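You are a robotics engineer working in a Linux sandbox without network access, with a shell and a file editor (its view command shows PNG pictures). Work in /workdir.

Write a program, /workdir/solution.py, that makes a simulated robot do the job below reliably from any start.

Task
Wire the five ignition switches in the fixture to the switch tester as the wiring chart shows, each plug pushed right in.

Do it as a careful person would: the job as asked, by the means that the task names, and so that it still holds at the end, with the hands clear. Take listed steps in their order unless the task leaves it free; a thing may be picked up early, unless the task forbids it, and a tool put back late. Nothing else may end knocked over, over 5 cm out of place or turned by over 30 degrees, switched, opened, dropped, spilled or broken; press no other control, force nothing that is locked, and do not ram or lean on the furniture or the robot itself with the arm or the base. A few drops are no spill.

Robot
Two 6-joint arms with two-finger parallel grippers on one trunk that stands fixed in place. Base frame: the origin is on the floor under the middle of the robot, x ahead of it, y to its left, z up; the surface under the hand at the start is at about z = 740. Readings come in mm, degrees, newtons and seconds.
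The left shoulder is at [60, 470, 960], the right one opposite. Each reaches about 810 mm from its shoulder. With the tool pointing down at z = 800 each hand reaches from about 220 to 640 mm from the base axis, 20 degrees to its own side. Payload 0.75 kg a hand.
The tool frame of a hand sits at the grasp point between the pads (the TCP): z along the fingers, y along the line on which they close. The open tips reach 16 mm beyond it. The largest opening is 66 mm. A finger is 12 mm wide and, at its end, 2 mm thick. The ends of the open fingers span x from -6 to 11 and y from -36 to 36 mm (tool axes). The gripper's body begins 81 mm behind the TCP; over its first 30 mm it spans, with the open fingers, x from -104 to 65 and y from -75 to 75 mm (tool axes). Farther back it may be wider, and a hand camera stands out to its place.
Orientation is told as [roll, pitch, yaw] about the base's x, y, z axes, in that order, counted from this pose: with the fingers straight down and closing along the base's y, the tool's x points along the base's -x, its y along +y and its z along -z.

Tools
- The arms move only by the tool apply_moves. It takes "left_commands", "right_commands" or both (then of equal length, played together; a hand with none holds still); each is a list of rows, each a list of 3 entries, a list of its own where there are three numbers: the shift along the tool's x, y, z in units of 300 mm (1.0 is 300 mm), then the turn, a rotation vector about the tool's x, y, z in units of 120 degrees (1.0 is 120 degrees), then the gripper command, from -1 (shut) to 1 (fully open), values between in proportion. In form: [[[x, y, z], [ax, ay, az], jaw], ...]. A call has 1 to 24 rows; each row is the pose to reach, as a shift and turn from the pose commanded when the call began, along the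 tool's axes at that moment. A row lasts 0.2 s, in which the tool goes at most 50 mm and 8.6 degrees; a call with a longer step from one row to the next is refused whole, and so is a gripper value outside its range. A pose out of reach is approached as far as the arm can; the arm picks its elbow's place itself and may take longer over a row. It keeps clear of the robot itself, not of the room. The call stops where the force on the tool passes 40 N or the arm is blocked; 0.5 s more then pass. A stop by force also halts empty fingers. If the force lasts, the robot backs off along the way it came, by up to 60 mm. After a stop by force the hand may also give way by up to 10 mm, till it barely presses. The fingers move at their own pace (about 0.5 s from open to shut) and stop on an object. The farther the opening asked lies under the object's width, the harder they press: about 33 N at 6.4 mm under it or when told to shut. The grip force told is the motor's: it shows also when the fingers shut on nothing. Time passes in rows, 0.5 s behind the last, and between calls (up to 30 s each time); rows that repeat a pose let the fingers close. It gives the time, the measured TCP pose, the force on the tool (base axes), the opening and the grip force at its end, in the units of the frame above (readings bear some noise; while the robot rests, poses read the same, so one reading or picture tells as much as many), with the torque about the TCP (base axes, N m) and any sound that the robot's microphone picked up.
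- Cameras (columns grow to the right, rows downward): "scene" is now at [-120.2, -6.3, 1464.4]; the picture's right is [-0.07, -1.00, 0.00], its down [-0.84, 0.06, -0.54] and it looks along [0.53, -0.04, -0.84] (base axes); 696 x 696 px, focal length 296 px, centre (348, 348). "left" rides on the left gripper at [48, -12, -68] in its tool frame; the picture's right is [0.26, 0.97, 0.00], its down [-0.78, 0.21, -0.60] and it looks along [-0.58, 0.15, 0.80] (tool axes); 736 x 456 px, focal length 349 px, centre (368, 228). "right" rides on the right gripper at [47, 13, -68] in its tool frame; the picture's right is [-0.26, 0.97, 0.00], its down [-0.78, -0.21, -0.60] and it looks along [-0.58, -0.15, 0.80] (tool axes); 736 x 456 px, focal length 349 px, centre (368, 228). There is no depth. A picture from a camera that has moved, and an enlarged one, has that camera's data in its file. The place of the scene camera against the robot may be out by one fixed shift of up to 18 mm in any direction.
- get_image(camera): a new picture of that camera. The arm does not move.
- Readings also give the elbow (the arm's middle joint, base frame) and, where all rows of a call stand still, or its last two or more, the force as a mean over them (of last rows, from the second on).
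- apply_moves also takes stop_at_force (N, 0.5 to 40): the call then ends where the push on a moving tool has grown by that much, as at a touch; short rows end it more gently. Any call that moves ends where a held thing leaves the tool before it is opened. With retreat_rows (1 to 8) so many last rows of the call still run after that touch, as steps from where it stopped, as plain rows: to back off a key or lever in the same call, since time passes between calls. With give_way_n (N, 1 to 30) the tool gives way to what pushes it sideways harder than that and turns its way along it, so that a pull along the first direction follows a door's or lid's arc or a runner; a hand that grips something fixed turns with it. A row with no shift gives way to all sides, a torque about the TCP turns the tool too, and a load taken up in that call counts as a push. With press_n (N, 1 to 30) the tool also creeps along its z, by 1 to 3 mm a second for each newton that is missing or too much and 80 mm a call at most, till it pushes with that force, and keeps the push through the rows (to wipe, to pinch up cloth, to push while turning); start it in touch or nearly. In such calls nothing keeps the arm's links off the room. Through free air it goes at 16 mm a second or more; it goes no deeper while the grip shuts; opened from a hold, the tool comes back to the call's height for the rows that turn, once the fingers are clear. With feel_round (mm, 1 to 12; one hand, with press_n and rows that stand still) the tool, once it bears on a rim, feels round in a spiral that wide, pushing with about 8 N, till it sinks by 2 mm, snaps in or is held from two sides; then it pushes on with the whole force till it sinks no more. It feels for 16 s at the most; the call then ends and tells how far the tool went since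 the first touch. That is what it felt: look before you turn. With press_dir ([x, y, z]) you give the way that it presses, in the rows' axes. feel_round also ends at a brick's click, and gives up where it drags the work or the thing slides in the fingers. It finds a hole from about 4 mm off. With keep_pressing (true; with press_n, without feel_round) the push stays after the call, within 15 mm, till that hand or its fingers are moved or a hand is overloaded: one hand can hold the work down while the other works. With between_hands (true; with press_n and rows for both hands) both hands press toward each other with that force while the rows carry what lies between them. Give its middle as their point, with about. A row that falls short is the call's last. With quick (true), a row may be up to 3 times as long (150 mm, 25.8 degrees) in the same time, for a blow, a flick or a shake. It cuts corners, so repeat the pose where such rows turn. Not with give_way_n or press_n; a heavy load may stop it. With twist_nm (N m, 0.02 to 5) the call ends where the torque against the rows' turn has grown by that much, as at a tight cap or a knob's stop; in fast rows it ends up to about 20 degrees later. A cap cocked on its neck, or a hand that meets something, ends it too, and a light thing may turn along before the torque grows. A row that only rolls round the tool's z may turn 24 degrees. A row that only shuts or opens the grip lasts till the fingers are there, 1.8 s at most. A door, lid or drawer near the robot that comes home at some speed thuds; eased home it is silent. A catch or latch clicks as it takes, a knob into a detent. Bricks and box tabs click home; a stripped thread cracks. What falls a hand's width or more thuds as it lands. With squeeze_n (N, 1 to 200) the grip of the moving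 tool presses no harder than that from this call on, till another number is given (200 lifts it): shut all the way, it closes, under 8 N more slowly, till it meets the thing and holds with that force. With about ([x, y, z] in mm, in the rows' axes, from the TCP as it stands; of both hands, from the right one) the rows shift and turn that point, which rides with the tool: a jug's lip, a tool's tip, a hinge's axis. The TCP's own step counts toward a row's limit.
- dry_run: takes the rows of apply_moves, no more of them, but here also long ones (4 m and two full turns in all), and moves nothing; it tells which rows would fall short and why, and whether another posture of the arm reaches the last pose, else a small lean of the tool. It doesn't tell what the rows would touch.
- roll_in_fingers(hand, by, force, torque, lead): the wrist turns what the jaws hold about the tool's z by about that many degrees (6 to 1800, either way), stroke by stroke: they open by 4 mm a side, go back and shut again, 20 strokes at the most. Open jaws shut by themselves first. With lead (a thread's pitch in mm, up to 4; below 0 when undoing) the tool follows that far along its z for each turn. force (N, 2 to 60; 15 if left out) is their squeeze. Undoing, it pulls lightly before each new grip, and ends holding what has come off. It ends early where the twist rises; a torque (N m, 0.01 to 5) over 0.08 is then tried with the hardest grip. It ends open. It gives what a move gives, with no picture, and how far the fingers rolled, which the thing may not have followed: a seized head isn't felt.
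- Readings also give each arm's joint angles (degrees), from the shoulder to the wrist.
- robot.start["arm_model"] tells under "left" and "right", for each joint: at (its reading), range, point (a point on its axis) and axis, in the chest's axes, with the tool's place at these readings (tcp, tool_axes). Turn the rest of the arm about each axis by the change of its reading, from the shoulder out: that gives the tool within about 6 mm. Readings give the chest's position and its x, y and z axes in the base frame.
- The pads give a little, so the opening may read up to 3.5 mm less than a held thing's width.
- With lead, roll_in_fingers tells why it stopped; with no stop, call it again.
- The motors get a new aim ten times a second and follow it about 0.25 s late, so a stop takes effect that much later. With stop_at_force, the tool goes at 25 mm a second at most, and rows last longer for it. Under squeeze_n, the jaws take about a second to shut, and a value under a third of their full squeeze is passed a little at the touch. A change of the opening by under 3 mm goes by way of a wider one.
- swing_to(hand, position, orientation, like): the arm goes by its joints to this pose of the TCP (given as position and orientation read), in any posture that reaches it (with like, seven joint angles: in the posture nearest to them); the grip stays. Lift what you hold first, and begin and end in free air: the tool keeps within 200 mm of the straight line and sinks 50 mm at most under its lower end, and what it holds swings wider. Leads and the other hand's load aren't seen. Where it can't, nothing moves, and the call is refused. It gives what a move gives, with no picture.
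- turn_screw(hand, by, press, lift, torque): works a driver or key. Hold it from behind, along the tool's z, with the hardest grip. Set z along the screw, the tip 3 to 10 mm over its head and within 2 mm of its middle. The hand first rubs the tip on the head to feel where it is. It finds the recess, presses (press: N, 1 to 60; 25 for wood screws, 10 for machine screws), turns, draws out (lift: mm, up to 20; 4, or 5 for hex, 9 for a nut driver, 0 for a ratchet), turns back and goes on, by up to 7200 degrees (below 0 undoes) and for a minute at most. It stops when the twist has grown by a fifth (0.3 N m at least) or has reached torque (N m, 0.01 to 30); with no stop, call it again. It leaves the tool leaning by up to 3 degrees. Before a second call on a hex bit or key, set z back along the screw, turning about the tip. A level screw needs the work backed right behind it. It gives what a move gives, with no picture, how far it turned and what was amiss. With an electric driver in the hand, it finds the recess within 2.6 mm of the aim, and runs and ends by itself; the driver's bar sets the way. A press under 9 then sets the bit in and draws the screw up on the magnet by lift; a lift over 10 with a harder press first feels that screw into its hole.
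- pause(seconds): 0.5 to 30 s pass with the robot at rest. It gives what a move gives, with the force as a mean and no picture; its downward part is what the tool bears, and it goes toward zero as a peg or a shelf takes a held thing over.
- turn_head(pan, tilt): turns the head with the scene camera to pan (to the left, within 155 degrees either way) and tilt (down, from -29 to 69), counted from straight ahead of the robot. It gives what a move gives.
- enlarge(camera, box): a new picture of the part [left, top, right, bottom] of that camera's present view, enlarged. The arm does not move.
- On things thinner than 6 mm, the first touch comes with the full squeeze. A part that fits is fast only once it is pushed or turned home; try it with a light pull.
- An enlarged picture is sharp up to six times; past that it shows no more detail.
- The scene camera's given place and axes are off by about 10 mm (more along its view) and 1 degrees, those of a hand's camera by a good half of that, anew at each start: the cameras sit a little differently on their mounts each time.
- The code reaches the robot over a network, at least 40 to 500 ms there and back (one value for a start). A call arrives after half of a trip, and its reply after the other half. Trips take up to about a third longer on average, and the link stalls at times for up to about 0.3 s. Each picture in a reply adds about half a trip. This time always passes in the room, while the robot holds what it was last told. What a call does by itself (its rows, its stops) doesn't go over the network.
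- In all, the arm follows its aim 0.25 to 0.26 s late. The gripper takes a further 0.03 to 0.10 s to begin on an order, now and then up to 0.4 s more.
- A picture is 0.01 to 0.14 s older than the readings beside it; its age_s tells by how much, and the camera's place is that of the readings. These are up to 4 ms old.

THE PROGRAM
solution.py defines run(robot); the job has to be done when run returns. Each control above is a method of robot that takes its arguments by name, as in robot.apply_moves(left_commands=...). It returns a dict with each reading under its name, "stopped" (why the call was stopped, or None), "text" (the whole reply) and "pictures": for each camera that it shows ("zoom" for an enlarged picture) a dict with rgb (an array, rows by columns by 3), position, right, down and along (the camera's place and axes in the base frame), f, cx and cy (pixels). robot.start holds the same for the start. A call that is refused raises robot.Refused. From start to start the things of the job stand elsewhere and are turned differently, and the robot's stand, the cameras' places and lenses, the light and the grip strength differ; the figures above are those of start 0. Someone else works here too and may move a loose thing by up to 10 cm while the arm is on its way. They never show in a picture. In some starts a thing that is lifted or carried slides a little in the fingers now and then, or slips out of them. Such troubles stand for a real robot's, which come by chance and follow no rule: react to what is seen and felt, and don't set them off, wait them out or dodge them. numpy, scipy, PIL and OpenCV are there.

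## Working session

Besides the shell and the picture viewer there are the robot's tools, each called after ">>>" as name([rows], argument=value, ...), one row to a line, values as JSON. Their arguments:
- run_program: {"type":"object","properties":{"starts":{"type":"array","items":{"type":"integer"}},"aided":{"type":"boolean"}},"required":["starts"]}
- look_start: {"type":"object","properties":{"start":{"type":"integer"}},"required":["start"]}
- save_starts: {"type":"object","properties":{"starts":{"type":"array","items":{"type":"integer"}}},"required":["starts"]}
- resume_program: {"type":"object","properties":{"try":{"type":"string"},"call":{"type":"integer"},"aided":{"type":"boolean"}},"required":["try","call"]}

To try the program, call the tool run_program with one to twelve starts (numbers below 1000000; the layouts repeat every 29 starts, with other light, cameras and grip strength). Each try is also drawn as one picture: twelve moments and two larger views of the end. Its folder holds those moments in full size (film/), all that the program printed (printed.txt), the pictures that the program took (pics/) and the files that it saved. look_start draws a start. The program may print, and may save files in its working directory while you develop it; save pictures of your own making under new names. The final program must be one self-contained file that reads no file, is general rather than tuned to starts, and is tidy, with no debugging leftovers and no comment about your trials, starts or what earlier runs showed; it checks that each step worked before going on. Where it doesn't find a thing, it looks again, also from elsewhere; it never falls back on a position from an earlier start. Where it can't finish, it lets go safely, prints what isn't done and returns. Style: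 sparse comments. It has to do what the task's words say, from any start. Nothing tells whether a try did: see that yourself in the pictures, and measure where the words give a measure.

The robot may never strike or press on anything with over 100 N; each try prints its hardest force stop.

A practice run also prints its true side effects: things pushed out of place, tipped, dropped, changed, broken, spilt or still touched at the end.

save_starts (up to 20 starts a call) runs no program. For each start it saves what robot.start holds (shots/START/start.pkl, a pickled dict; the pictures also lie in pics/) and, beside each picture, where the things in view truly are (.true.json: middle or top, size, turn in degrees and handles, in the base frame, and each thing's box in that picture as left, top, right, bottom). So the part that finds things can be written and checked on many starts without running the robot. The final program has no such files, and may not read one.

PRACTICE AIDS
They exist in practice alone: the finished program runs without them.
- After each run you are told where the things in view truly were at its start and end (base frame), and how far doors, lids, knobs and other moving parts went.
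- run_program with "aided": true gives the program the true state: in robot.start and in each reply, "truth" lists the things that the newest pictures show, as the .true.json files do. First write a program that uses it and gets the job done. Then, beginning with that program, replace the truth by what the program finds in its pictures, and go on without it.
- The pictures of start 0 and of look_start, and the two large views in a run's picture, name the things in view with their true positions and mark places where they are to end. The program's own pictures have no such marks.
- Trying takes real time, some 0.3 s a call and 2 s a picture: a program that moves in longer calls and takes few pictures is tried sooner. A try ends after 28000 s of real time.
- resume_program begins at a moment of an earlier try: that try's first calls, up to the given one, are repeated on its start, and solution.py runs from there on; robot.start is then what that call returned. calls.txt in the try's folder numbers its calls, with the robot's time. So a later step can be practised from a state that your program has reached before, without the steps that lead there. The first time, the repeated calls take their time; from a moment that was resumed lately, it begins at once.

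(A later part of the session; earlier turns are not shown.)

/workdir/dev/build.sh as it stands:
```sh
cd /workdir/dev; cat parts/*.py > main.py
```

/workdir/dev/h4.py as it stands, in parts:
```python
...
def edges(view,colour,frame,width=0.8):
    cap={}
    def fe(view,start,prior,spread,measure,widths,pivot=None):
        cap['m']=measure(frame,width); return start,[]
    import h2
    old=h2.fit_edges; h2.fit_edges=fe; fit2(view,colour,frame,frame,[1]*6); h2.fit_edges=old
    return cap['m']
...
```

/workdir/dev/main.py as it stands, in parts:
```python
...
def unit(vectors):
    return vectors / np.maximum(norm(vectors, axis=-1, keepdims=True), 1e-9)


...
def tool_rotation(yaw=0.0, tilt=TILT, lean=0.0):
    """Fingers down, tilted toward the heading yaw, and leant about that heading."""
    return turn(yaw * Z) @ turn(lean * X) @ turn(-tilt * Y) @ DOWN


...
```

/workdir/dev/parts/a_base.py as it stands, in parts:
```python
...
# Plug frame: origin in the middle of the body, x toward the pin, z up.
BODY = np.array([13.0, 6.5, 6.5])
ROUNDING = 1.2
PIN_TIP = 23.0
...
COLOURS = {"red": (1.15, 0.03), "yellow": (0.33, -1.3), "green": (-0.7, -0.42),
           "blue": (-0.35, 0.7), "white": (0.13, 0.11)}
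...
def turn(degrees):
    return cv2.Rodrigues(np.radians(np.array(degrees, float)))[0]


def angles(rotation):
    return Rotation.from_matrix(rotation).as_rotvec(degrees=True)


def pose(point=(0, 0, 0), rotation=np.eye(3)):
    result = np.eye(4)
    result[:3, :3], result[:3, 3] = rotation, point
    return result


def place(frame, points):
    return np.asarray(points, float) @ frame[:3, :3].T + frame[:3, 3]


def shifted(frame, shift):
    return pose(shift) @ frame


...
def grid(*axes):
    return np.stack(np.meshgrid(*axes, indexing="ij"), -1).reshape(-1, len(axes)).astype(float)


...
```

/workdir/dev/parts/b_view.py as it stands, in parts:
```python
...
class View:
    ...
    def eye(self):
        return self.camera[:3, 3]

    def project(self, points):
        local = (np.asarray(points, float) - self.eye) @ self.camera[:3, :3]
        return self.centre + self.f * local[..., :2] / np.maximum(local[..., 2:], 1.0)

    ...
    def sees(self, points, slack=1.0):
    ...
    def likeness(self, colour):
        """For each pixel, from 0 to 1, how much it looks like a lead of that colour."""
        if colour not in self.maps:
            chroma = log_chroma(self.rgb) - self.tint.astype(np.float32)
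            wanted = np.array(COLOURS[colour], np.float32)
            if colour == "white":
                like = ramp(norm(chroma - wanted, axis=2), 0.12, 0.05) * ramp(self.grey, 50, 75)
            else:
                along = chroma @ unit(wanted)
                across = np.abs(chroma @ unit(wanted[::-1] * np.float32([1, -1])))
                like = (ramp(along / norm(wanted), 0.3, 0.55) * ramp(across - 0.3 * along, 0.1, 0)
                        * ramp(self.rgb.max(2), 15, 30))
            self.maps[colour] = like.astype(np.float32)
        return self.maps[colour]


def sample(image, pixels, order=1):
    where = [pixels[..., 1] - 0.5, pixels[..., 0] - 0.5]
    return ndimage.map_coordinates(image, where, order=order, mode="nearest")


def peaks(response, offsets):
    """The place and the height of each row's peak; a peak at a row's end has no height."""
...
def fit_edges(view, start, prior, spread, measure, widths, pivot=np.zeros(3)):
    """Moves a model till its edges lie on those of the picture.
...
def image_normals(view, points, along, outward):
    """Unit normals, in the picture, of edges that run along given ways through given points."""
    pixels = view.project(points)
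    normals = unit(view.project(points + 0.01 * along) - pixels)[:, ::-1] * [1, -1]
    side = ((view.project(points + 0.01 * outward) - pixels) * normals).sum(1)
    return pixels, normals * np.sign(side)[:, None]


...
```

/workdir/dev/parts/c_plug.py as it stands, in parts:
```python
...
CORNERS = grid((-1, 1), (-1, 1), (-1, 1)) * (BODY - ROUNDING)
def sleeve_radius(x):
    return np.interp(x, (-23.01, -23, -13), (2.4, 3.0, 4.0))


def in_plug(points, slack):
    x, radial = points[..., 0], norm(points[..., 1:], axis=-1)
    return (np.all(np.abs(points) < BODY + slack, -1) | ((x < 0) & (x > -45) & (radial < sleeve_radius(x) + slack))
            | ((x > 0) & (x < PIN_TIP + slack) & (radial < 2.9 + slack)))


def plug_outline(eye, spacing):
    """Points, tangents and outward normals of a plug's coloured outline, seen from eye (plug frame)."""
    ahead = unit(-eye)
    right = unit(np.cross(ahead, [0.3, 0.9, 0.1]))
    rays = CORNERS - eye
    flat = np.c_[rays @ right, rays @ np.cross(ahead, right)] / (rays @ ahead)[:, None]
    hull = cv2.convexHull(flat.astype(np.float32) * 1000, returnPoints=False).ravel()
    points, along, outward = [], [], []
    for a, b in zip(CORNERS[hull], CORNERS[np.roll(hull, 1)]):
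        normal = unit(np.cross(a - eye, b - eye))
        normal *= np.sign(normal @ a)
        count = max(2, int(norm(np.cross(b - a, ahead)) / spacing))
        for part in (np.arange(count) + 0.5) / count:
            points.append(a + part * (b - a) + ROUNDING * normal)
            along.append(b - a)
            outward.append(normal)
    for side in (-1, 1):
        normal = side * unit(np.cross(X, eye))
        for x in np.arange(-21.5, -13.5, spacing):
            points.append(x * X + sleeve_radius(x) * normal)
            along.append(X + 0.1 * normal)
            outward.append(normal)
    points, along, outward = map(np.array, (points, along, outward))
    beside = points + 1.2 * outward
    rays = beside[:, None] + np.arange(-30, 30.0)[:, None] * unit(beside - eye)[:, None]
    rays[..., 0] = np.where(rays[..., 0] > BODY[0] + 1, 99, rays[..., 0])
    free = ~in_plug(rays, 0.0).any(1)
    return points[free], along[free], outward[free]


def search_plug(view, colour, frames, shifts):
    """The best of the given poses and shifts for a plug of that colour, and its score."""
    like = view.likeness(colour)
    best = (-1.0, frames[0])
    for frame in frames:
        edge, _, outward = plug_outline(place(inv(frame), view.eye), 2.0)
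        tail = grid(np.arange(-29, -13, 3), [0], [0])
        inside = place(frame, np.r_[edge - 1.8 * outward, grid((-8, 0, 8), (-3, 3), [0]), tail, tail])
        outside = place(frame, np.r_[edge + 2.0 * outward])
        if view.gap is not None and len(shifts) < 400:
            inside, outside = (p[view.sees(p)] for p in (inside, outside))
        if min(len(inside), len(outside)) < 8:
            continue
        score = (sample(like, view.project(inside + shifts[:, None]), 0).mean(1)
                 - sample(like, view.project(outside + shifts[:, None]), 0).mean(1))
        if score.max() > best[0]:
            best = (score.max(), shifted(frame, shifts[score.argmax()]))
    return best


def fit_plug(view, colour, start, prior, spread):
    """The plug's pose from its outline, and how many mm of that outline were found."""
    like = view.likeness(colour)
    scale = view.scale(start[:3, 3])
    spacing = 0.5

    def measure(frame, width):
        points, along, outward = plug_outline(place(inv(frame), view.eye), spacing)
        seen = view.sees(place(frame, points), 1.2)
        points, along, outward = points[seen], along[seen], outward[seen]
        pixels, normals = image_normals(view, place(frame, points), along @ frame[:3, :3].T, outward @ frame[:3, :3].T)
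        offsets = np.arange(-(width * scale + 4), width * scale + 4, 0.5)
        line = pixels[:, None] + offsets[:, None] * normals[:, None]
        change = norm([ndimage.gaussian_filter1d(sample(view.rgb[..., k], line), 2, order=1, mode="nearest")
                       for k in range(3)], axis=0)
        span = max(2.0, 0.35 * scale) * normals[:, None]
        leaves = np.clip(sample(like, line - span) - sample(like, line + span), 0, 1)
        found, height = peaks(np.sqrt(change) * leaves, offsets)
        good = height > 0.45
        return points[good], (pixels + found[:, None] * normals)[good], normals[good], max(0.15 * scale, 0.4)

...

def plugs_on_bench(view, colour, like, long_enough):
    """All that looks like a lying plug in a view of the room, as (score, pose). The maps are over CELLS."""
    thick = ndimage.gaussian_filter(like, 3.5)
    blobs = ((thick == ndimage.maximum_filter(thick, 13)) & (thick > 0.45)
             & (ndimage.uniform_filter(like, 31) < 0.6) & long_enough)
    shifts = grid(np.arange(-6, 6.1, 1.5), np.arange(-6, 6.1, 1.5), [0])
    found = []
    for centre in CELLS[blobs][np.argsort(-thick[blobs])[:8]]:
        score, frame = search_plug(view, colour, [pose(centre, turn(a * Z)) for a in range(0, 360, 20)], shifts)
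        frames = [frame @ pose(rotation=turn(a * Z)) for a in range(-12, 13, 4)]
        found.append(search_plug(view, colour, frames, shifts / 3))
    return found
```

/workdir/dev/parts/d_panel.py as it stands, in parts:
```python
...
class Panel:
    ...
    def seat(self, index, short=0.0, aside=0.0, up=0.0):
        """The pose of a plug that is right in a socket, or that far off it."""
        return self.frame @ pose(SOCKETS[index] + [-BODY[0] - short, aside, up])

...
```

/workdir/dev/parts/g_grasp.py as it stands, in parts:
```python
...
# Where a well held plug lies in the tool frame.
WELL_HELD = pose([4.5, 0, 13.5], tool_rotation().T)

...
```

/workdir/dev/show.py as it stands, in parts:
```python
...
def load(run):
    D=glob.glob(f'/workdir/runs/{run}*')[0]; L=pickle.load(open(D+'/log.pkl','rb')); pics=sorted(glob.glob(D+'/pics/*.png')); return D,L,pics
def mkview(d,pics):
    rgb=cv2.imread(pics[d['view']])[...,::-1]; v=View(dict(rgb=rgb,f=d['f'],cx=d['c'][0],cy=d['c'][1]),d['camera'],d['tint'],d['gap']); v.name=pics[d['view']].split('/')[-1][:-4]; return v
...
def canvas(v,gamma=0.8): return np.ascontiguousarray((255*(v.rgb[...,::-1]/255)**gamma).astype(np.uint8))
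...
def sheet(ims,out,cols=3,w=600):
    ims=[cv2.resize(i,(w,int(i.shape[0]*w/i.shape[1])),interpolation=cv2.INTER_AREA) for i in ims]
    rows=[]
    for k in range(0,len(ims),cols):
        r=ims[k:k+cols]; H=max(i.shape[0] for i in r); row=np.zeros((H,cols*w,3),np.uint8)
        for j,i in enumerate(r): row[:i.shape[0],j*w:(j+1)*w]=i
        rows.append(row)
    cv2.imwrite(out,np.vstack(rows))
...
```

```bash
cd /workdir/dev; cat > k2.py <<'EOF'
from show import *
np.set_printoptions(precision=2,suppress=True,linewidth=220)
for run in ('011_start1',):
    D,L,pics=load(run); last=None; R=[]
    for name,a,k,r,t in L:
        if name=='call' and a=='apply_moves': last=r
        if name=='play' and last is not None and not last['stopped']:
            s=a[0]; J=r['J']; W=np.r_[last[s+'_contact_force'],last[s+'_moment']]
            tau=(J[:3].T@W[:3])/np.radians(1)/1000+J[3:].T@W[3:]
            R.append((s[0],t,r['aim']-r['joints'],tau,W,'snap' in last['text'],r['joints']))
    for i,x in enumerate(R):
        if x[5]:
            for y in R[i-2:i+3]: print(y[0],y[1],y[2],y[3],y[4],'S'*y[5])
            print('  q',x[6])
            if x[1]>270: break
EOF
python k2.py
```

```text
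l 110.1 [-0.32  0.4  -0.26  0.07 -0.02  0.11] [-0.89  0.87  3.14  0.33  1.93  0.04] [-7.3   8.7   1.5  -0.07 -0.06  0.01] 
l 111.8 [-0.5   0.51 -0.42 -0.27 -0.38  0.19] [-0.07 -0.32  3.6   0.45  2.68  0.04] [-12.4   11.     5.     0.04  -0.1    0.07] 
l 113.6 [-0.92  0.76 -0.8  -0.3  -1.05 -0.36] [ 0.49 -1.52  4.66  0.69  4.    0.1 ] [-19.3   15.3    9.3    0.16  -0.06   0.2 ] S
l 114.7 [-0.16  0.05 -0.01 -0.25 -0.28  0.07] [-0.13 -0.68  0.58  0.13  0.65  0.11] [-3.3   3.    2.2  -0.09 -0.03  0.08] 
l 116.2 [-0.18  0.06 -0.08 -0.11  0.12 -0.06] [ 0.29  0.18  0.8   0.14  0.51 -0.05] [-2.6   1.7   0.6   0.05  0.03 -0.03] 
  q [ 47.98  48.69  69.12 -29.98  46.11  68.51]
r 150.7 [-0.35  0.44 -0.56  0.41  0.21 -0.72] [-0.1   0.37  2.26  0.27  1.01  0.05] [-6.5  -2.8   1.5   0.07 -0.06 -0.02] 
r 152.4 [-0.55  0.49 -0.44  0.15 -0.5  -0.58] [-0.16 -0.47  3.65  0.34  1.95  0.01] [-12.6   -5.4    5.3    0.07  -0.09   0.03] 
r 154.0 [-0.77  0.77 -0.77 -0.84 -1.48  0.14] [ 0.86 -2.2   5.91  0.74  3.45  0.03] [-24.4   -7.8   12.4    0.12  -0.15   0.03] S
r 155.2 [-0.11  0.1  -0.04 -0.45 -0.36  0.35] [-0.22 -0.28  2.67  0.23  1.46  0.04] [-9.3  -4.1   3.6   0.07 -0.16  0.  ] 
r 157.2 [-0.21  0.09 -0.02 -0.7  -0.56  0.21] [ 0.47  0.66  0.3   0.13 -0.04  0.03] [-0.2   1.   -1.4  -0.03 -0.02 -0.04] 
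  q [ 26.66  34.65  97.28 -27.36  30.97  49.24]
r 188.3 [-0.19  0.28 -0.08  0.22 -0.22 -0.24] [-0.72  0.21  2.28  0.17  1.56  0.04] [-6.5  -6.2   2.2   0.03 -0.06 -0.02] 
r 190.1 [-0.61  0.48 -0.53  0.33 -0.35 -0.38] [ 0.   -0.5   3.22  0.44  2.4   0.05] [-12.2   -8.6    5.1    0.05  -0.07  -0.02] 
r 191.8 [-0.84  0.79 -0.82 -0.32 -1.09  0.05] [-0.26  0.06  5.53  0.65  4.13  0.07] [-19.4  -13.9    6.8   -0.06  -0.07  -0.1 ] S
r 193.0 [-0.15  0.15 -0.23 -0.04 -0.13  0.06] [-0.41  2.02  3.23  0.39  1.68  0.02] [-7.2  -5.9  -0.9   0.05 -0.06  0.01] 
r 194.5 [-0.14  0.15 -0.2  -0.1  -0.11  0.03] [0.11 1.24 2.25 0.39 1.27 0.04] [-5.7  -3.6  -0.1  -0.04  0.04 -0.07] 
  q [ 41.48  48.31  70.31 -26.51  48.05  58.12]
l 230.1 [-0.36  0.36 -0.2   0.25 -0.18 -0.39] [-0.38  0.41  2.45  0.26  1.12  0.03] [-6.1   4.4   1.6  -0.06  0.    0.  ] 
l 232.0 [-0.47  0.56 -0.58 -0.37 -0.23  0.12] [ 0.36 -0.6   2.86  0.36  1.42  0.03] [-10.2    4.8    4.7   -0.03  -0.07   0.02] 
l 233.8 [-0.87  0.81 -0.96 -0.43 -1.   -0.31] [ 0.99 -1.07  5.09  0.7   2.65  0.04] [-18.7    7.8    8.5    0.03  -0.05   0.06] S
l 234.9 [-0.17  0.05 -0.11 -0.09 -0.12 -0.17] [ 0.52 -1.2   0.18 -0.01  0.25 -0.07] [-3.2   0.7   3.3   0.05 -0.06 -0.05] 
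l 236.4 [-0.18  0.06 -0.06  0.24 -0.08 -0.29] [ 0.36 -0.01  0.12  0.04  0.07 -0.02] [-0.7  -0.5   0.3   0.1   0.04  0.03] 
  q [ 34.17  33.01 100.04 -32.25  28.16  62.42]
r 272.8 [-0.45  0.39 -0.26  0.78  0.16 -0.88] [-0.05  0.09  2.38  0.32  1.23  0.04] [-7.4  -3.9   2.4   0.07 -0.05 -0.01] 
r 274.5 [-0.41  0.44 -0.2  -0.64 -0.7  -0.  ] [ 0.46 -0.18  3.7   0.52  2.04  0.04] [-13.    -5.5    4.6    0.06  -0.12  -0.01] 
r 276.1 [-0.77  0.71 -0.69 -0.5  -1.29 -0.28] [ 0.32 -1.81  5.53  0.67  3.6   0.07] [-22.3  -10.3   10.8    0.1   -0.22  -0.02] S
r 277.2 [-0.14  0.06 -0.07 -0.17 -0.29 -0.07] [-0.14 -0.45  2.65  0.21  1.6  -0.01] [-9.7  -5.2   4.    0.08 -0.19  0.06] 
r 279.5 [-0.08  0.14 -0.18 -0.1   0.04 -0.09] [ 0.31 -0.05 -0.86 -0.01 -0.51  0.  ] [ 2.5   1.9  -0.8  -0.01  0.06 -0.01] 
  q [ 32.07  38.37  89.81 -26.72  36.61  52.87]
```

```bash
cd /workdir/dev; python - <<'EOF'
import re
def sub(f,a,b,n=1):
    s=open(f).read(); assert a in s,(f,a); open(f,'w').write(s.replace(a,b,n))
sub('parts/a_base.py','''BODY = np.array([13.0, 6.5, 6.5])
ROUNDING = 1.2''','''BODY = np.array([13.0, 6.4, 6.4])
ROUNDING = 2.0''')
sub('parts/c_plug.py','(2.4, 3.0, 4.0)','(2.35, 2.65, 3.9)')
sub('parts/d_panel.py','[-BODY[0] - short, aside, up]','[0.5 - BODY[0] - short, aside, up]')
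sub('parts/g_grasp.py','pose([4.5, 0, 13.5], tool_rotation().T)','pose([3.9, 0, 10.9], tool_rotation().T)')
s=open('parts/c_plug.py').read()
a=s.index('def search_plug'); b=s.index('def plugs_on_bench')
s=s[:a]+'''def search_plug(view, colour, frames, shifts):
    """The best of the given poses and shifts for a plug of that colour, and its score."""
    like = view.likeness(colour)
    covered = np.maximum(like, 0.5 * view.clutter(colour))
    best = (-1.0, frames[0])
    for frame in frames:
        edge, _, outward = plug_outline(place(inv(frame), view.eye), 2.0)
        tail = grid(np.arange(-29, -13, 3), [0], [0])
        inside = place(frame, np.r_[edge - 1.8 * outward, grid((-8, 0, 8), (-3, 3), [0]), tail, tail])
        outside = place(frame, np.r_[edge + 2.0 * outward])
        if view.gap is not None and len(shifts) < 400:
            inside, outside = (p[view.sees(p)] for p in (inside, outside))
        if min(len(inside), len(outside)) < 8:
            continue
        score = (sample(covered, view.project(inside + shifts[:, None]), 0).mean(1)
                 - sample(like, view.project(outside + shifts[:, None]), 0).mean(1))
        if score.max() > best[0]:
            best = (score.max(), shifted(frame, shifts[score.argmax()]))
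    return best


def fit_plug(view, colour, start, prior, spread, widths=(2.0, 1.2, 0.7, 0.4)):
    """The plug's pose from its outline, and how many mm of that outline were found."""
    like, clutter = view.likeness(colour), view.clutter(colour)
    logs = np.log(view.rgb + 25)
    scale = view.scale(start[:3, 3])
    spacing = 0.5

    def measure(frame, width):
        points, along, outward = plug_outline(place(inv(frame), view.eye), spacing)
        seen = view.sees(place(frame, points), 0.8)
        points, along, outward = points[seen], along[seen], outward[seen]
        pixels, normals = image_normals(view, place(frame, points), along @ frame[:3, :3].T, outward @ frame[:3, :3].T)
        offsets = np.arange(-(width * scale + 3), width * scale + 3, 0.5)
        ways = normals[:, None]
        line = pixels[:, None] + offsets[:, None] * ways
        change = norm([ndimage.gaussian_filter1d(sample(logs[..., k], line), 2, order=1, mode="nearest")
                       for k in range(3)], axis=0)
        # The sides mirror their surroundings, so the colour may begin some way inside the edge.
        inside = np.max([sample(like, line - max(2, depth * scale) * ways) for depth in (0.5, 1.5, 3)], 0)
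        inside *= 1 - sample(clutter, line - max(2, 0.5 * scale) * ways)
        outside = sample(like, line + max(2.5, 0.6 * scale) * ways)
        found, height = peaks(change * inside * (1 - 0.8 * outside), offsets)
        good = height > 0.008
        return points[good], (pixels + found[:, None] * normals)[good], normals[good], max(0.12 * scale, 0.4)

    frame, agree = fit_edges(view, start, prior, spread, measure, widths)
    return frame, len(agree) * spacing


'''+s[b:]
open('parts/c_plug.py','w').write(s)
sub('parts/b_view.py','''        return self.maps[colour]
''','''        return self.maps[colour]

    def clutter(self, colour):
        """The same for the coloured leads other than that one."""
        return np.max([self.likeness(other) for other in COLOURS if other not in (colour, "white")], 0)
''')
EOF
sh build.sh; cat > h6.py <<'EOF'
from show import *
import pickle
out=pickle.load(open('plugs.pkl','rb'))
def V(o): return mkview(dict(o['d'],view=0),[o['file']])
def held(view,colour,expected):
    steps=np.arange(-6,6.1,1.0)
    fits=[]
    for pitch in (-14,0,14):
        frames=[expected@pose(rotation=turn([0,pitch+p,0])) for p in (-5,0,5)]
        score,frame=search_plug(view,colour,frames,grid(steps,[0],steps))
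        square=pose(frame[:3,3]*[1,0,1],WELL_HELD[:3,:3])
        f,n=fit_plug(view,colour,frame,square,[5,0.15,5,0.5,6,0.5])
        fits.append((n,score,f))
    return fits
if __name__=='__main__':
  H=[o for o in out if o['held'] and o['run'].startswith('011')]
  for i,o in enumerate(H):
    v=V(o); fits=held(v,o['colour'],WELL_HELD)
    print(i,o['run'][-1],o['file'][-12:-9],o['colour'][:3],'L' if v.eye[1]<0 else 'R',' | '.join(f'{n:.0f} {s:.2f} {np.round(f[:3,3],1).tolist()} {angles(WELL_HELD[:3,:3].T@f[:3,:3])[1]:.1f}' for n,s,f in fits))
EOF
time python h6.py
```

```text
0 0 043 yel L 31 1.00 [4.9, 0.5, 20.1] 0.9 | 31 1.00 [4.9, 0.5, 20.2] 0.9 | 31 1.00 [4.9, 0.5, 20.1] 0.9
1 0 063 whi L 39 0.80 [4.3, 0.0, 12.8] 1.0 | 39 0.84 [4.3, 0.0, 12.8] 1.0 | 39 0.81 [4.3, 0.0, 12.8] 1.0
2 0 068 whi L 42 0.93 [4.7, -0.1, 12.1] -0.5 | 42 0.94 [4.7, -0.1, 12.1] -0.5 | 42 0.91 [4.7, -0.1, 12.1] -0.6
3 0 088 red L 45 1.00 [7.8, 0.0, 8.7] 0.2 | 45 1.00 [7.8, 0.0, 8.7] 0.2 | 46 1.00 [7.8, 0.0, 8.8] 0.1
4 0 093 red L 40 1.00 [7.6, 0.0, 8.8] -0.4 | 40 1.00 [7.6, 0.0, 8.9] -0.5 | 42 1.00 [7.6, 0.0, 8.9] -0.5
5 0 115 red R 41 0.98 [7.7, -0.1, 9.1] 0.7 | 40 0.98 [7.7, -0.0, 9.0] 0.8 | 40 0.88 [7.7, -0.1, 9.1] 0.7
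6 0 120 red R 32 1.00 [7.6, 0.0, 9.0] -0.3 | 36 1.00 [7.5, 0.0, 9.0] -1.4 | 34 0.91 [7.6, -0.0, 9.1] -0.4
7 0 141 blu L 42 0.97 [7.8, 0.1, 7.9] 3.3 | 42 0.99 [7.8, 0.1, 7.9] 3.4 | 42 0.99 [7.8, 0.1, 7.9] 3.4
8 0 146 blu L 40 1.00 [7.7, 0.2, 8.0] 2.6 | 40 1.00 [7.8, 0.1, 7.9] 2.7 | 40 1.00 [7.7, 0.1, 8.0] 2.6
9 0 168 blu R 39 0.93 [6.9, -0.0, 9.0] 1.2 | 39 0.95 [6.9, -0.0, 9.0] 1.2 | 38 0.91 [6.9, 0.0, 9.0] 1.2
10 0 173 blu R 38 1.00 [6.7, -0.0, 9.2] 0.7 | 38 1.00 [6.7, -0.0, 9.2] 0.7 | 38 0.92 [6.8, -0.0, 9.2] 0.8
11 0 179 blu R 38 1.00 [6.8, -0.0, 9.1] 0.6 | 38 1.00 [6.8, -0.0, 9.1] 0.6 | 40 0.92 [6.8, 0.0, 9.1] 0.6
12 0 208 gre L 40 0.97 [5.1, -0.1, 10.3] -5.1 | 40 0.97 [5.1, -0.1, 10.3] -5.2 | 39 0.95 [5.1, -0.1, 10.3] -5.0
13 0 212 gre L 36 1.00 [5.3, 0.2, 11.3] 1.0 | 36 1.00 [5.3, 0.2, 11.3] 1.0 | 37 1.00 [5.3, 0.2, 11.3] 1.0
14 0 236 gre R 44 0.88 [8.1, -0.0, 8.7] 0.8 | 43 0.91 [8.1, -0.0, 8.7] 0.8 | 42 0.81 [8.1, -0.0, 8.7] 0.9
15 0 240 gre R 46 1.00 [7.8, -0.2, 9.3] 0.9 | 46 1.00 [7.8, -0.2, 9.3] 0.9 | 45 0.92 [7.7, -0.2, 9.4] 0.9
16 0 261 yel R 42 1.00 [7.6, -0.1, 9.6] 1.1 | 41 1.00 [7.6, -0.1, 9.6] 1.1 | 41 0.92 [7.6, -0.1, 9.6] 1.1
17 0 265 yel R 42 1.00 [7.9, 0.1, 8.9] 2.6 | 41 1.00 [7.8, 0.1, 8.9] 2.6 | 40 0.92 [7.9, 0.1, 8.9] 2.6
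18 0 272 yel R 40 1.00 [7.8, 0.1, 9.0] 2.1 | 42 1.00 [7.8, 0.1, 8.9] 2.1 | 41 0.92 [7.8, 0.1, 8.9] 2.1
19 0 323 yel L 30 0.93 [8.9, 0.1, 9.6] -0.8 | 28 0.94 [8.9, 0.0, 9.6] -0.8 | 28 0.92 [8.9, 0.0, 9.6] -0.8
20 0 346 yel L 33 0.93 [6.0, 0.3, 11.0] 0.4 | 33 0.95 [6.0, 0.3, 11.0] 0.4 | 32 0.95 [5.9, 0.3, 11.0] 0.5
21 0 351 yel L 37 0.91 [6.6, 0.1, 10.1] -2.0 | 37 0.90 [6.6, 0.1, 10.1] -2.0 | 38 0.89 [6.7, 0.1, 10.1] -2.0
22 0 394 whi L 36 0.90 [2.1, 0.0, 15.3] 0.6 | 36 0.95 [2.1, 0.0, 15.3] 0.6 | 36 0.97 [2.1, 0.0, 15.4] 0.6
23 1 043 whi L 46 0.91 [7.2, 0.4, 17.0] -2.3 | 46 0.91 [7.2, 0.4, 17.0] -2.3 | 46 0.82 [7.2, 0.4, 17.0] -2.3
24 1 063 blu L 37 0.97 [5.8, -0.1, 10.5] 1.2 | 37 0.98 [5.8, -0.1, 10.5] 1.2 | 37 0.87 [5.8, -0.1, 10.5] 1.2
25 1 068 blu L 36 1.00 [5.8, -0.1, 10.4] 0.6 | 36 1.00 [5.8, -0.1, 10.4] 0.6 | 36 0.87 [5.8, -0.1, 10.4] 0.6
26 1 092 blu R 41 0.99 [7.0, -0.1, 10.0] 1.1 | 41 0.99 [7.0, -0.1, 10.0] 1.1 | 42 0.96 [7.0, -0.1, 10.0] 1.1
27 1 097 blu R 40 1.00 [6.9, -0.1, 10.1] 1.2 | 40 1.00 [6.9, -0.1, 10.1] 1.2 | 42 0.92 [6.9, -0.1, 10.1] 1.1
28 1 120 red R 35 1.00 [7.3, 0.0, 9.3] 0.4 | 34 1.00 [7.3, 0.0, 9.3] 0.4 | 34 0.91 [7.2, 0.0, 9.4] 0.4
29 1 125 red R 36 1.00 [6.7, 0.2, 9.1] -6.1 | 36 1.00 [6.6, 0.2, 9.1] -6.1 | 36 0.91 [7.2, -0.0, 9.5] 0.3
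30 1 148 red L 37 1.00 [6.6, -0.4, 7.3] -9.6 | 36 1.00 [6.6, -0.4, 7.3] -9.3 | 41 0.83 [7.8, -0.1, 8.0] 0.1
31 1 153 red L 43 1.00 [7.6, -0.1, 8.2] -0.6 | 42 1.00 [7.6, -0.1, 8.2] -0.6 | 43 0.83 [7.6, -0.1, 8.2] -0.6
32 1 159 red L 42 1.00 [7.6, -0.1, 8.1] -0.6 | 42 1.00 [7.6, -0.1, 8.1] -0.6 | 42 0.82 [7.6, -0.1, 8.1] -0.5
33 1 180 gre R 40 0.98 [6.2, -0.0, 9.4] 0.8 | 40 0.99 [6.2, -0.0, 9.4] 0.8 | 40 0.89 [6.2, -0.0, 9.4] 0.8
34 1 185 gre R 38 1.00 [6.1, -0.1, 9.6] 0.7 | 36 1.00 [5.2, 0.0, 9.4] -5.4 | 38 0.92 [6.1, -0.1, 9.7] 0.7
35 1 191 gre R 37 1.00 [6.0, -0.1, 9.7] -0.2 | 37 1.00 [6.0, -0.1, 9.7] -0.2 | 36 0.92 [6.0, -0.1, 9.7] -0.2
36 1 212 gre L 42 0.92 [8.5, 0.0, 8.3] 1.5 | 42 0.95 [8.5, 0.0, 8.3] 1.5 | 42 0.88 [8.5, 0.0, 8.3] 1.5
37 1 217 gre L 40 1.00 [8.5, 0.0, 8.4] 1.8 | 40 1.00 [8.5, 0.0, 8.4] 1.8 | 40 0.95 [8.5, 0.0, 8.4] 1.8
38 1 238 whi L 38 0.89 [7.5, 0.0, 8.8] 0.8 | 38 0.90 [7.5, -0.0, 8.7] 0.8 | 38 0.80 [7.5, 0.0, 8.8] 0.8
39 1 242 whi L 46 1.00 [7.7, -0.1, 9.1] -5.3 | 46 1.00 [7.7, -0.1, 9.1] -5.3 | 46 0.85 [7.7, -0.1, 9.1] -5.3
40 1 254 whi L 46 1.00 [7.7, -0.1, 9.2] -5.3 | 46 1.00 [7.7, -0.1, 9.2] -5.3 | 46 0.80 [7.7, -0.1, 9.3] -5.3
41 1 279 whi R 35 0.86 [6.4, -0.1, 9.6] 0.7 | 35 0.90 [6.2, -0.2, 9.9] 0.2 | 34 0.85 [6.4, -0.1, 9.6] 0.5
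42 1 283 whi R 40 1.00 [7.2, 0.1, 8.8] -0.3 | 40 1.00 [7.2, 0.1, 8.8] -0.3 | 41 0.91 [7.2, 0.1, 8.8] -0.3
43 1 305 whi L 40 0.86 [5.4, -0.0, 7.9] -3.8 | 40 0.88 [5.4, 0.0, 7.9] -3.8 | 40 0.69 [5.4, -0.0, 7.9] -3.8
44 1 309 whi L 43 0.99 [6.1, -0.1, 7.1] -3.5 | 43 0.98 [6.1, -0.1, 7.1] -3.5 | 43 0.86 [6.1, -0.1, 7.1] -3.5
45 4 044 yel L 47 1.00 [3.8, 0.2, 11.8] -1.3 | 47 1.00 [3.8, 0.2, 11.8] -1.4 | 46 0.94 [3.8, 0.2, 11.7] -1.2
46 4 049 yel L 44 1.00 [4.2, -0.0, 10.8] -1.8 | 44 1.00 [4.2, -0.0, 10.8] -1.7 | 44 0.94 [4.2, -0.0, 10.8] -1.7
47 4 075 yel R 32 1.00 [5.0, 0.1, 10.3] -1.8 | 32 1.00 [5.0, 0.1, 10.3] -1.6 | 35 1.00 [4.9, 0.1, 10.4] -1.8
48 4 080 yel R 39 1.00 [5.4, 0.1, 9.1] 0.0 | 38 1.00 [5.4, 0.1, 9.1] -0.0 | 38 1.00 [5.4, 0.1, 9.0] 0.1
49 4 104 blu L 46 0.95 [7.3, 0.1, 9.6] 1.5 | 46 0.96 [7.3, 0.1, 9.6] 1.5 | 47 0.88 [7.3, 0.1, 9.6] 1.6
50 4 108 blu L 46 1.00 [7.3, 0.0, 9.6] 1.8 | 46 1.00 [7.3, 0.0, 9.6] 1.8 | 46 0.93 [7.3, 0.0, 9.6] 1.7
51 4 114 blu L 48 1.00 [7.3, 0.0, 9.6] 1.3 | 49 1.00 [7.3, 0.0, 9.6] 1.3 | 48 0.91 [7.3, 0.0, 9.6] 1.3
52 4 137 blu R 36 0.97 [5.7, -0.0, 9.6] 1.0 | 36 0.98 [5.7, -0.1, 9.6] 1.0 | 36 0.96 [5.7, -0.0, 9.6] 1.0
53 4 142 blu R 36 1.00 [4.9, 0.2, 8.8] -5.9 | 36 1.00 [4.9, 0.2, 8.9] -6.0 | 38 1.00 [5.7, -0.0, 9.6] 1.4
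54 4 165 red R 38 1.00 [4.6, -0.0, 9.6] 0.1 | 38 1.00 [4.6, -0.0, 9.6] 0.1 | 38 1.00 [4.6, -0.0, 9.6] 0.1
55 4 170 red R 36 1.00 [4.0, 0.2, 9.0] -7.2 | 38 1.00 [4.6, 0.0, 9.7] 0.3 | 38 1.00 [4.6, 0.0, 9.7] 0.3
56 4 193 red L 45 1.00 [7.3, 0.0, 9.5] 1.7 | 46 1.00 [7.3, 0.0, 9.5] 1.7 | 45 0.89 [7.3, 0.0, 9.5] 1.7
57 4 197 red L 46 1.00 [7.2, 0.0, 9.5] 1.1 | 46 1.00 [7.2, 0.0, 9.5] 1.1 | 46 0.88 [7.2, 0.0, 9.5] 1.1
58 4 219 whi L 32 0.75 [5.3, -0.3, 9.1] -7.0 | 30 0.78 [5.3, -0.3, 9.0] -7.1 | 42 0.73 [6.1, 0.1, 10.2] 2.1
59 4 237 gre L 46 0.95 [7.1, 0.0, 8.9] 0.2 | 46 0.94 [7.1, 0.0, 8.9] 0.2 | 46 0.86 [7.1, 0.0, 8.9] 0.2
60 4 241 gre L 48 1.00 [7.0, 0.1, 9.1] 0.5 | 48 1.00 [7.0, 0.1, 9.1] 0.4 | 48 0.89 [7.0, 0.0, 9.0] 0.6
61 4 264 gre R 36 1.00 [5.9, 0.0, 9.5] -0.7 | 36 1.00 [5.9, 0.0, 9.5] -0.7 | 36 0.99 [5.9, 0.0, 9.5] -0.7
62 4 268 gre R 36 1.00 [5.1, 0.3, 8.6] -9.1 | 38 1.00 [5.9, 0.0, 9.5] -0.3 | 40 1.00 [5.9, 0.0, 9.5] -0.3
63 4 288 whi L 34 0.85 [6.3, -0.3, 9.0] -4.0 | 33 0.87 [6.3, -0.3, 9.0] -4.3 | 33 0.80 [6.3, -0.3, 9.0] -3.8
64 4 293 whi L 47 0.93 [6.9, -0.1, 9.5] 0.7 | 47 0.93 [6.9, -0.1, 9.5] 0.7 | 46 0.86 [6.9, -0.1, 9.5] 0.7
65 4 300 whi L 46 0.95 [6.9, -0.1, 9.5] 0.7 | 46 0.96 [6.9, -0.1, 9.5] 0.7 | 46 0.85 [6.9, -0.1, 9.5] 0.7
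66 4 307 whi L 47 0.93 [6.9, -0.1, 9.5] 0.7 | 47 0.93 [6.9, -0.1, 9.5] 0.7 | 46 0.85 [6.9, -0.1, 9.5] 0.7
67 4 331 whi R 35 0.97 [5.7, 0.1, 9.7] 1.9 | 35 0.99 [5.7, 0.1, 9.7] 1.8 | 35 0.98 [5.7, 0.1, 9.7] 1.8
68 4 335 whi R 39 0.98 [6.0, 0.2, 9.5] 0.7 | 40 0.99 [6.0, 0.2, 9.4] 0.7 | 40 0.98 [6.0, 0.2, 9.4] 0.7
real	0m58.255s
user	0m56.380s
sys	0m0.540s
```

```bash
cd /workdir/dev; cat > h7.py <<'EOF'
from h6 import *
import sys
H=[o for o in out if o['held'] and o['run'].startswith('011')]
ims=[]
for i in map(int,sys.argv[1:]):
    o=H[i]; v=V(o); fits=held(v,o['colour'],WELL_HELD); c=v.project(fits[0][2][:3,3]).astype(int)
    im=canvas(v,0.7); s=2
    x0,y0=max(c[0]-150,0),max(c[1]-230,0)
    big=cv2.resize(im[y0:y0+380,x0:x0+300],None,fx=s,fy=s,interpolation=cv2.INTER_CUBIC)
    for (n,sc,f),col in zip((fits[0],fits[2]),((255,0,255),(0,255,0))):
        P=place(f,plug_outline(place(inv(f),v.eye),1.0)[0])
        for u in (v.project(P)-[x0,y0])*s: cv2.circle(big,(int(u[0]),int(u[1])),1,col,-1)
    ims.append(np.ascontiguousarray(big[::-1,::-1]))
sheet(ims,'/workdir/view/a.png',3,600)
EOF
python h7.py 12 29 30 39 58 62
```

```text
(no output)
```

View /workdir/view/a.png

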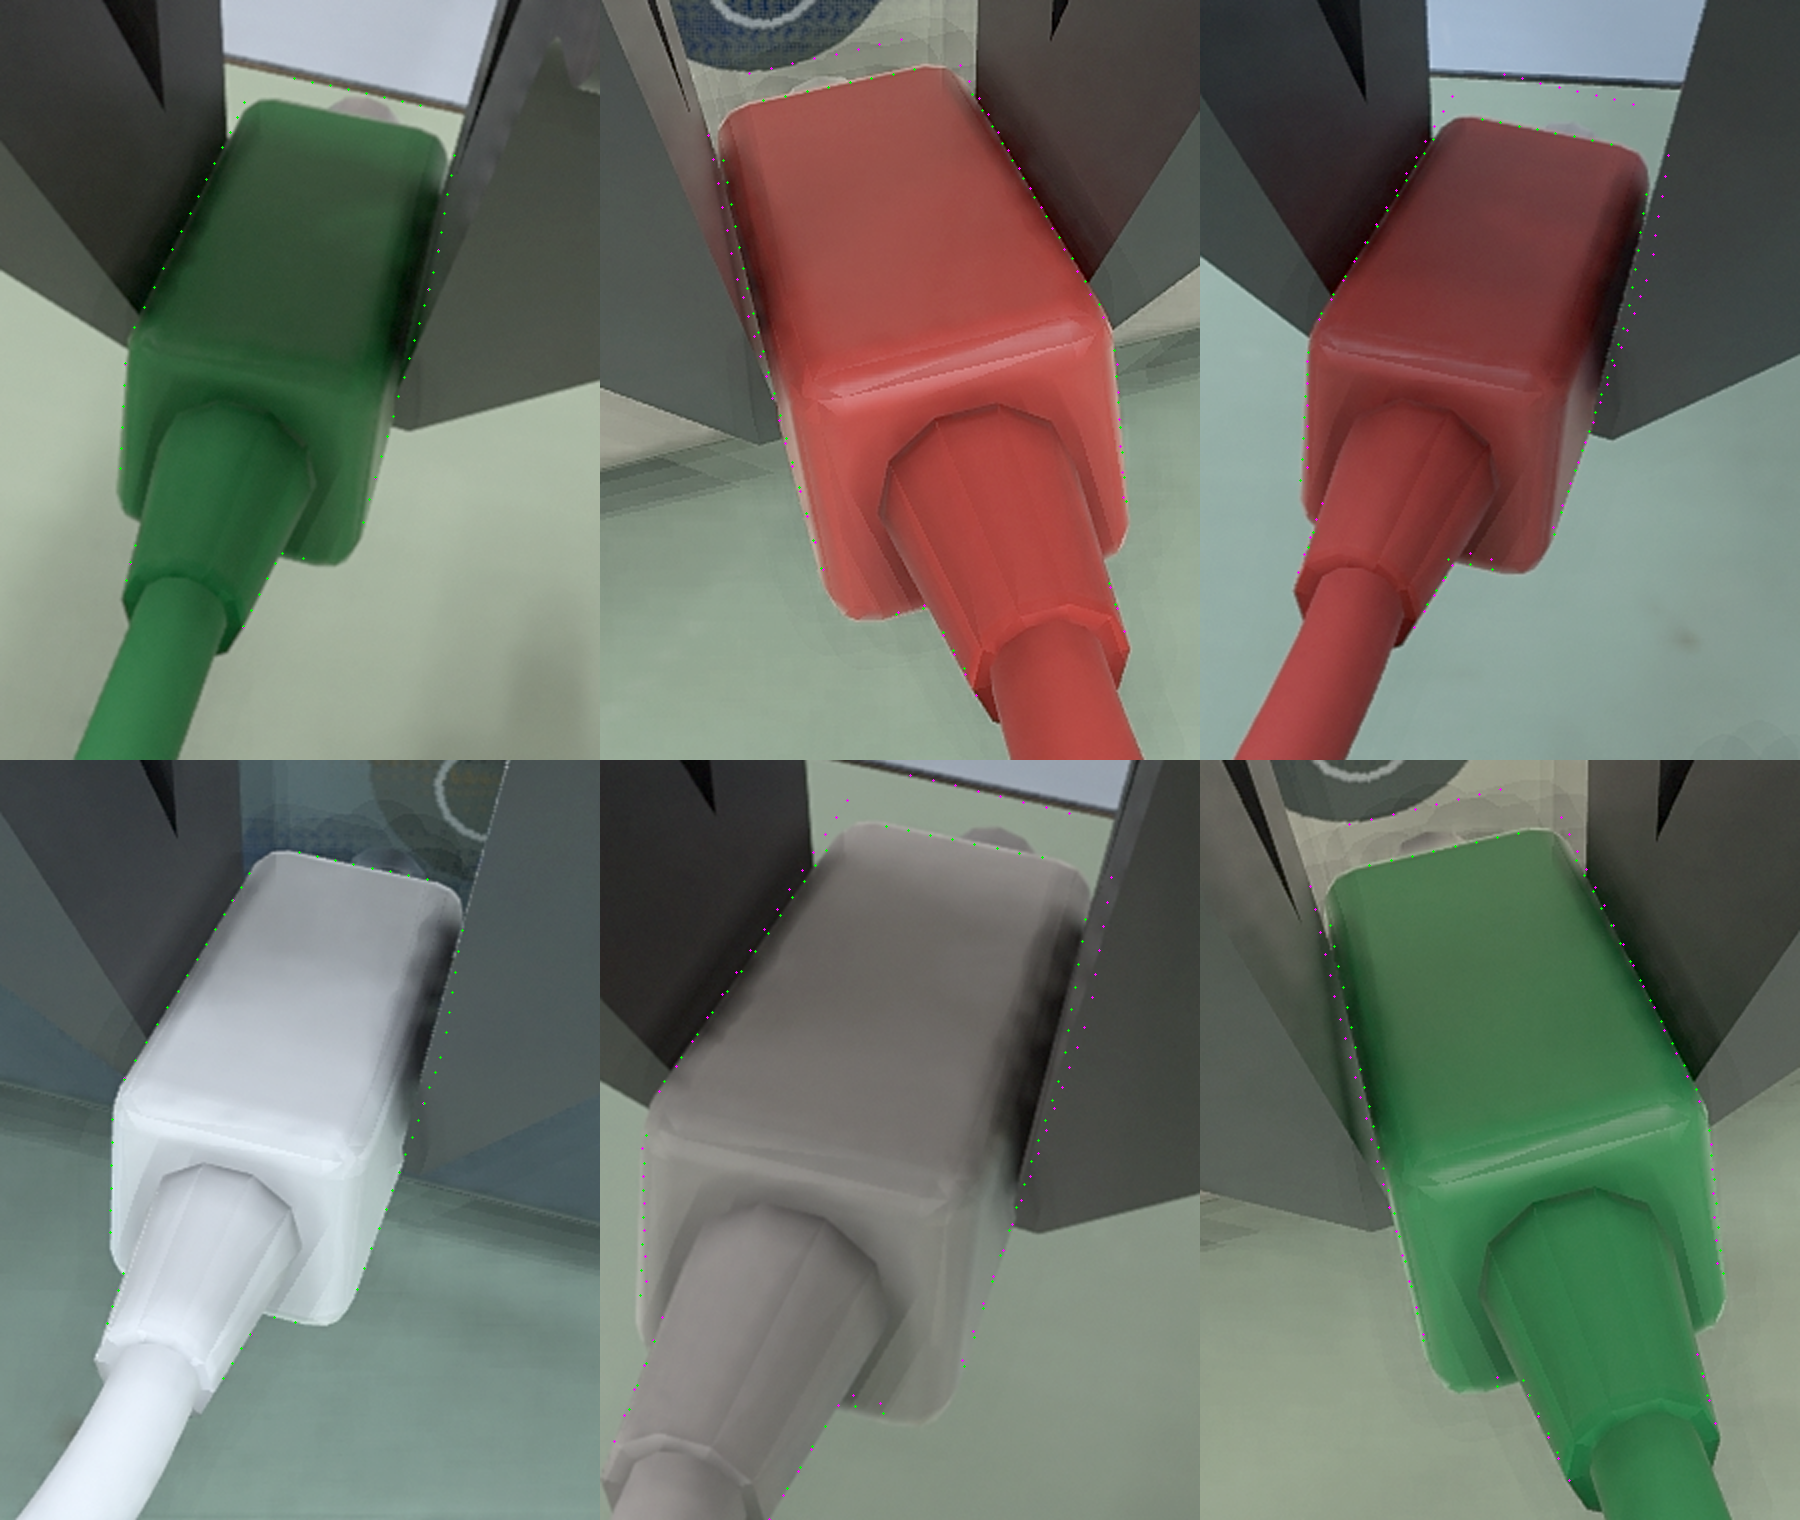

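```bash
cd /workdir/dev; python - <<'EOF'
def sub(f,a,b,n=1):
    s=open(f).read(); assert a in s,(f,a); open(f,'w').write(s.replace(a,b,n))
s=open('parts/c_plug.py').read()
a=s.index('    points, along, outward = [], [], []'); b=s.index('    for side in (-1, 1):')
s=s[:a]+'''    starts, ends = CORNERS[hull], CORNERS[np.roll(hull, 1)]
    normals = unit(np.cross(starts - eye, ends - eye))
    normals *= np.sign((normals * starts).sum(1, keepdims=True))
    points, along, outward = [], [], []
    for a, b, normal, following in zip(starts, ends, normals, np.roll(normals, 1, 0)):
        for part in spread_out(norm(np.cross(b - a, ahead)) / spacing):
            points.append(a + part * (b - a) + ROUNDING * normal)
            along.append(unit(b - a))
            outward.append(normal)
        for part in spread_out(ROUNDING * norm(following - normal) / spacing):
            outward.append(unit(normal + part * (following - normal)))
            points.append(b + ROUNDING * outward[-1])
            along.append(np.cross(outward[-1], ahead))
'''+s[b:]
s=s.replace('''def plug_outline(''','''def spread_out(count):
    return (np.arange(round(count)) + 0.5) / max(round(count), 1)


def plug_outline(''')
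s=s.replace('''        # The sides mirror their surroundings, so the colour may begin some way inside the edge.
        inside = np.max([sample(like, line - max(2, depth * scale) * ways) for depth in (0.5, 1.5, 3)], 0)
        inside *= 1 - sample(clutter, line - max(2, 0.5 * scale) * ways)
''','''        # The sides mirror their surroundings, so the colour may begin some way inside their lower edges.
        near = max(2, 0.5 * scale)
        far = np.where((np.abs(along[:, 0]) > 0.999) & (points[:, 2] < 0), max(2, 2.5 * scale), near)
        inside = np.maximum(sample(like, line - near * ways), sample(like, line - far[:, None, None] * ways))
        inside *= 1 - sample(clutter, line - near * ways)
''')
s=s.replace('along.append(X + 0.1 * normal)','along.append(unit(X + 0.125 * normal))')
s=s.replace('''    beside = points + 1.2 * outward
''','''    beside = points + 1.0 * outward
''')
s=s.replace('''    return (np.all(np.abs(points) < BODY + slack, -1) | ((x < 0) & (x > -45) & (radial < sleeve_radius(x) + slack))
''','''    body = norm((np.abs(points) - BODY + ROUNDING).clip(0), axis=-1) < ROUNDING + slack
    return (body | ((x < 0) & (x > -45) & (radial < sleeve_radius(x) + slack))
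''')
open('parts/c_plug.py','w').write(s)
EOF
sh build.sh; sed -i "s/^    print(i,o\['run'\]/    if np.ptp([place(f,23*X) for n,s,f in fits],axis=0).max()>0.4 or abs(angles(WELL_HELD[:3,:3].T@fits[1][2][:3,:3])[1])>2.5 or fits[1][0]<40: print(i,o['run']/" h6.py; python h6.py
```

```text
1 0 063 whi L 34 0.80 [4.3, -0.0, 12.9] 0.9 | 35 0.82 [4.3, -0.0, 12.9] 0.9 | 26 0.80 [0.3, 0.4, 19.2] 1.1
7 0 141 blu L 56 0.95 [7.8, 0.1, 8.0] 3.3 | 56 0.99 [7.8, 0.1, 8.0] 3.2 | 56 0.98 [7.8, 0.1, 8.0] 3.2
8 0 146 blu L 50 1.00 [7.8, 0.1, 7.8] 3.0 | 50 1.00 [7.8, 0.1, 7.8] 3.0 | 51 1.00 [7.8, 0.1, 7.8] 3.0
17 0 265 yel R 53 1.00 [7.9, 0.1, 8.9] 2.8 | 52 1.00 [7.9, 0.1, 8.9] 2.7 | 53 0.94 [7.9, 0.1, 8.9] 2.7
22 0 394 whi L 45 0.88 [1.9, 0.1, 15.7] 1.3 | 45 0.95 [1.9, 0.1, 15.6] 1.3 | 30 0.95 [0.9, 0.2, 16.1] 5.4
39 1 242 whi L 57 0.99 [7.7, -0.1, 9.2] -5.2 | 57 0.99 [7.7, -0.1, 9.1] -5.2 | 57 0.88 [7.7, -0.1, 9.2] -5.3
40 1 254 whi L 56 1.00 [7.7, -0.1, 9.3] -5.3 | 56 1.00 [7.7, -0.1, 9.3] -5.3 | 56 0.86 [7.7, -0.1, 9.3] -5.3
41 1 279 whi R 38 0.86 [6.6, 0.0, 9.5] 0.2 | 39 0.90 [6.6, 0.0, 9.5] 0.4 | 16 0.84 [-3.1, -0.3, 16.3] 21.5
43 1 305 whi L 48 0.87 [5.4, 0.0, 7.9] -3.8 | 48 0.86 [5.4, 0.0, 7.9] -3.8 | 48 0.74 [5.4, 0.0, 7.9] -3.8
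44 1 309 whi L 53 0.99 [6.1, -0.0, 7.2] -3.5 | 53 0.98 [6.1, -0.0, 7.2] -3.5 | 53 0.88 [6.1, -0.0, 7.2] -3.5
58 4 219 whi L 36 0.74 [5.9, 0.0, 11.2] -0.4 | 35 0.78 [5.9, 0.0, 11.3] -0.5 | 34 0.77 [6.0, 0.0, 11.1] -0.2
```

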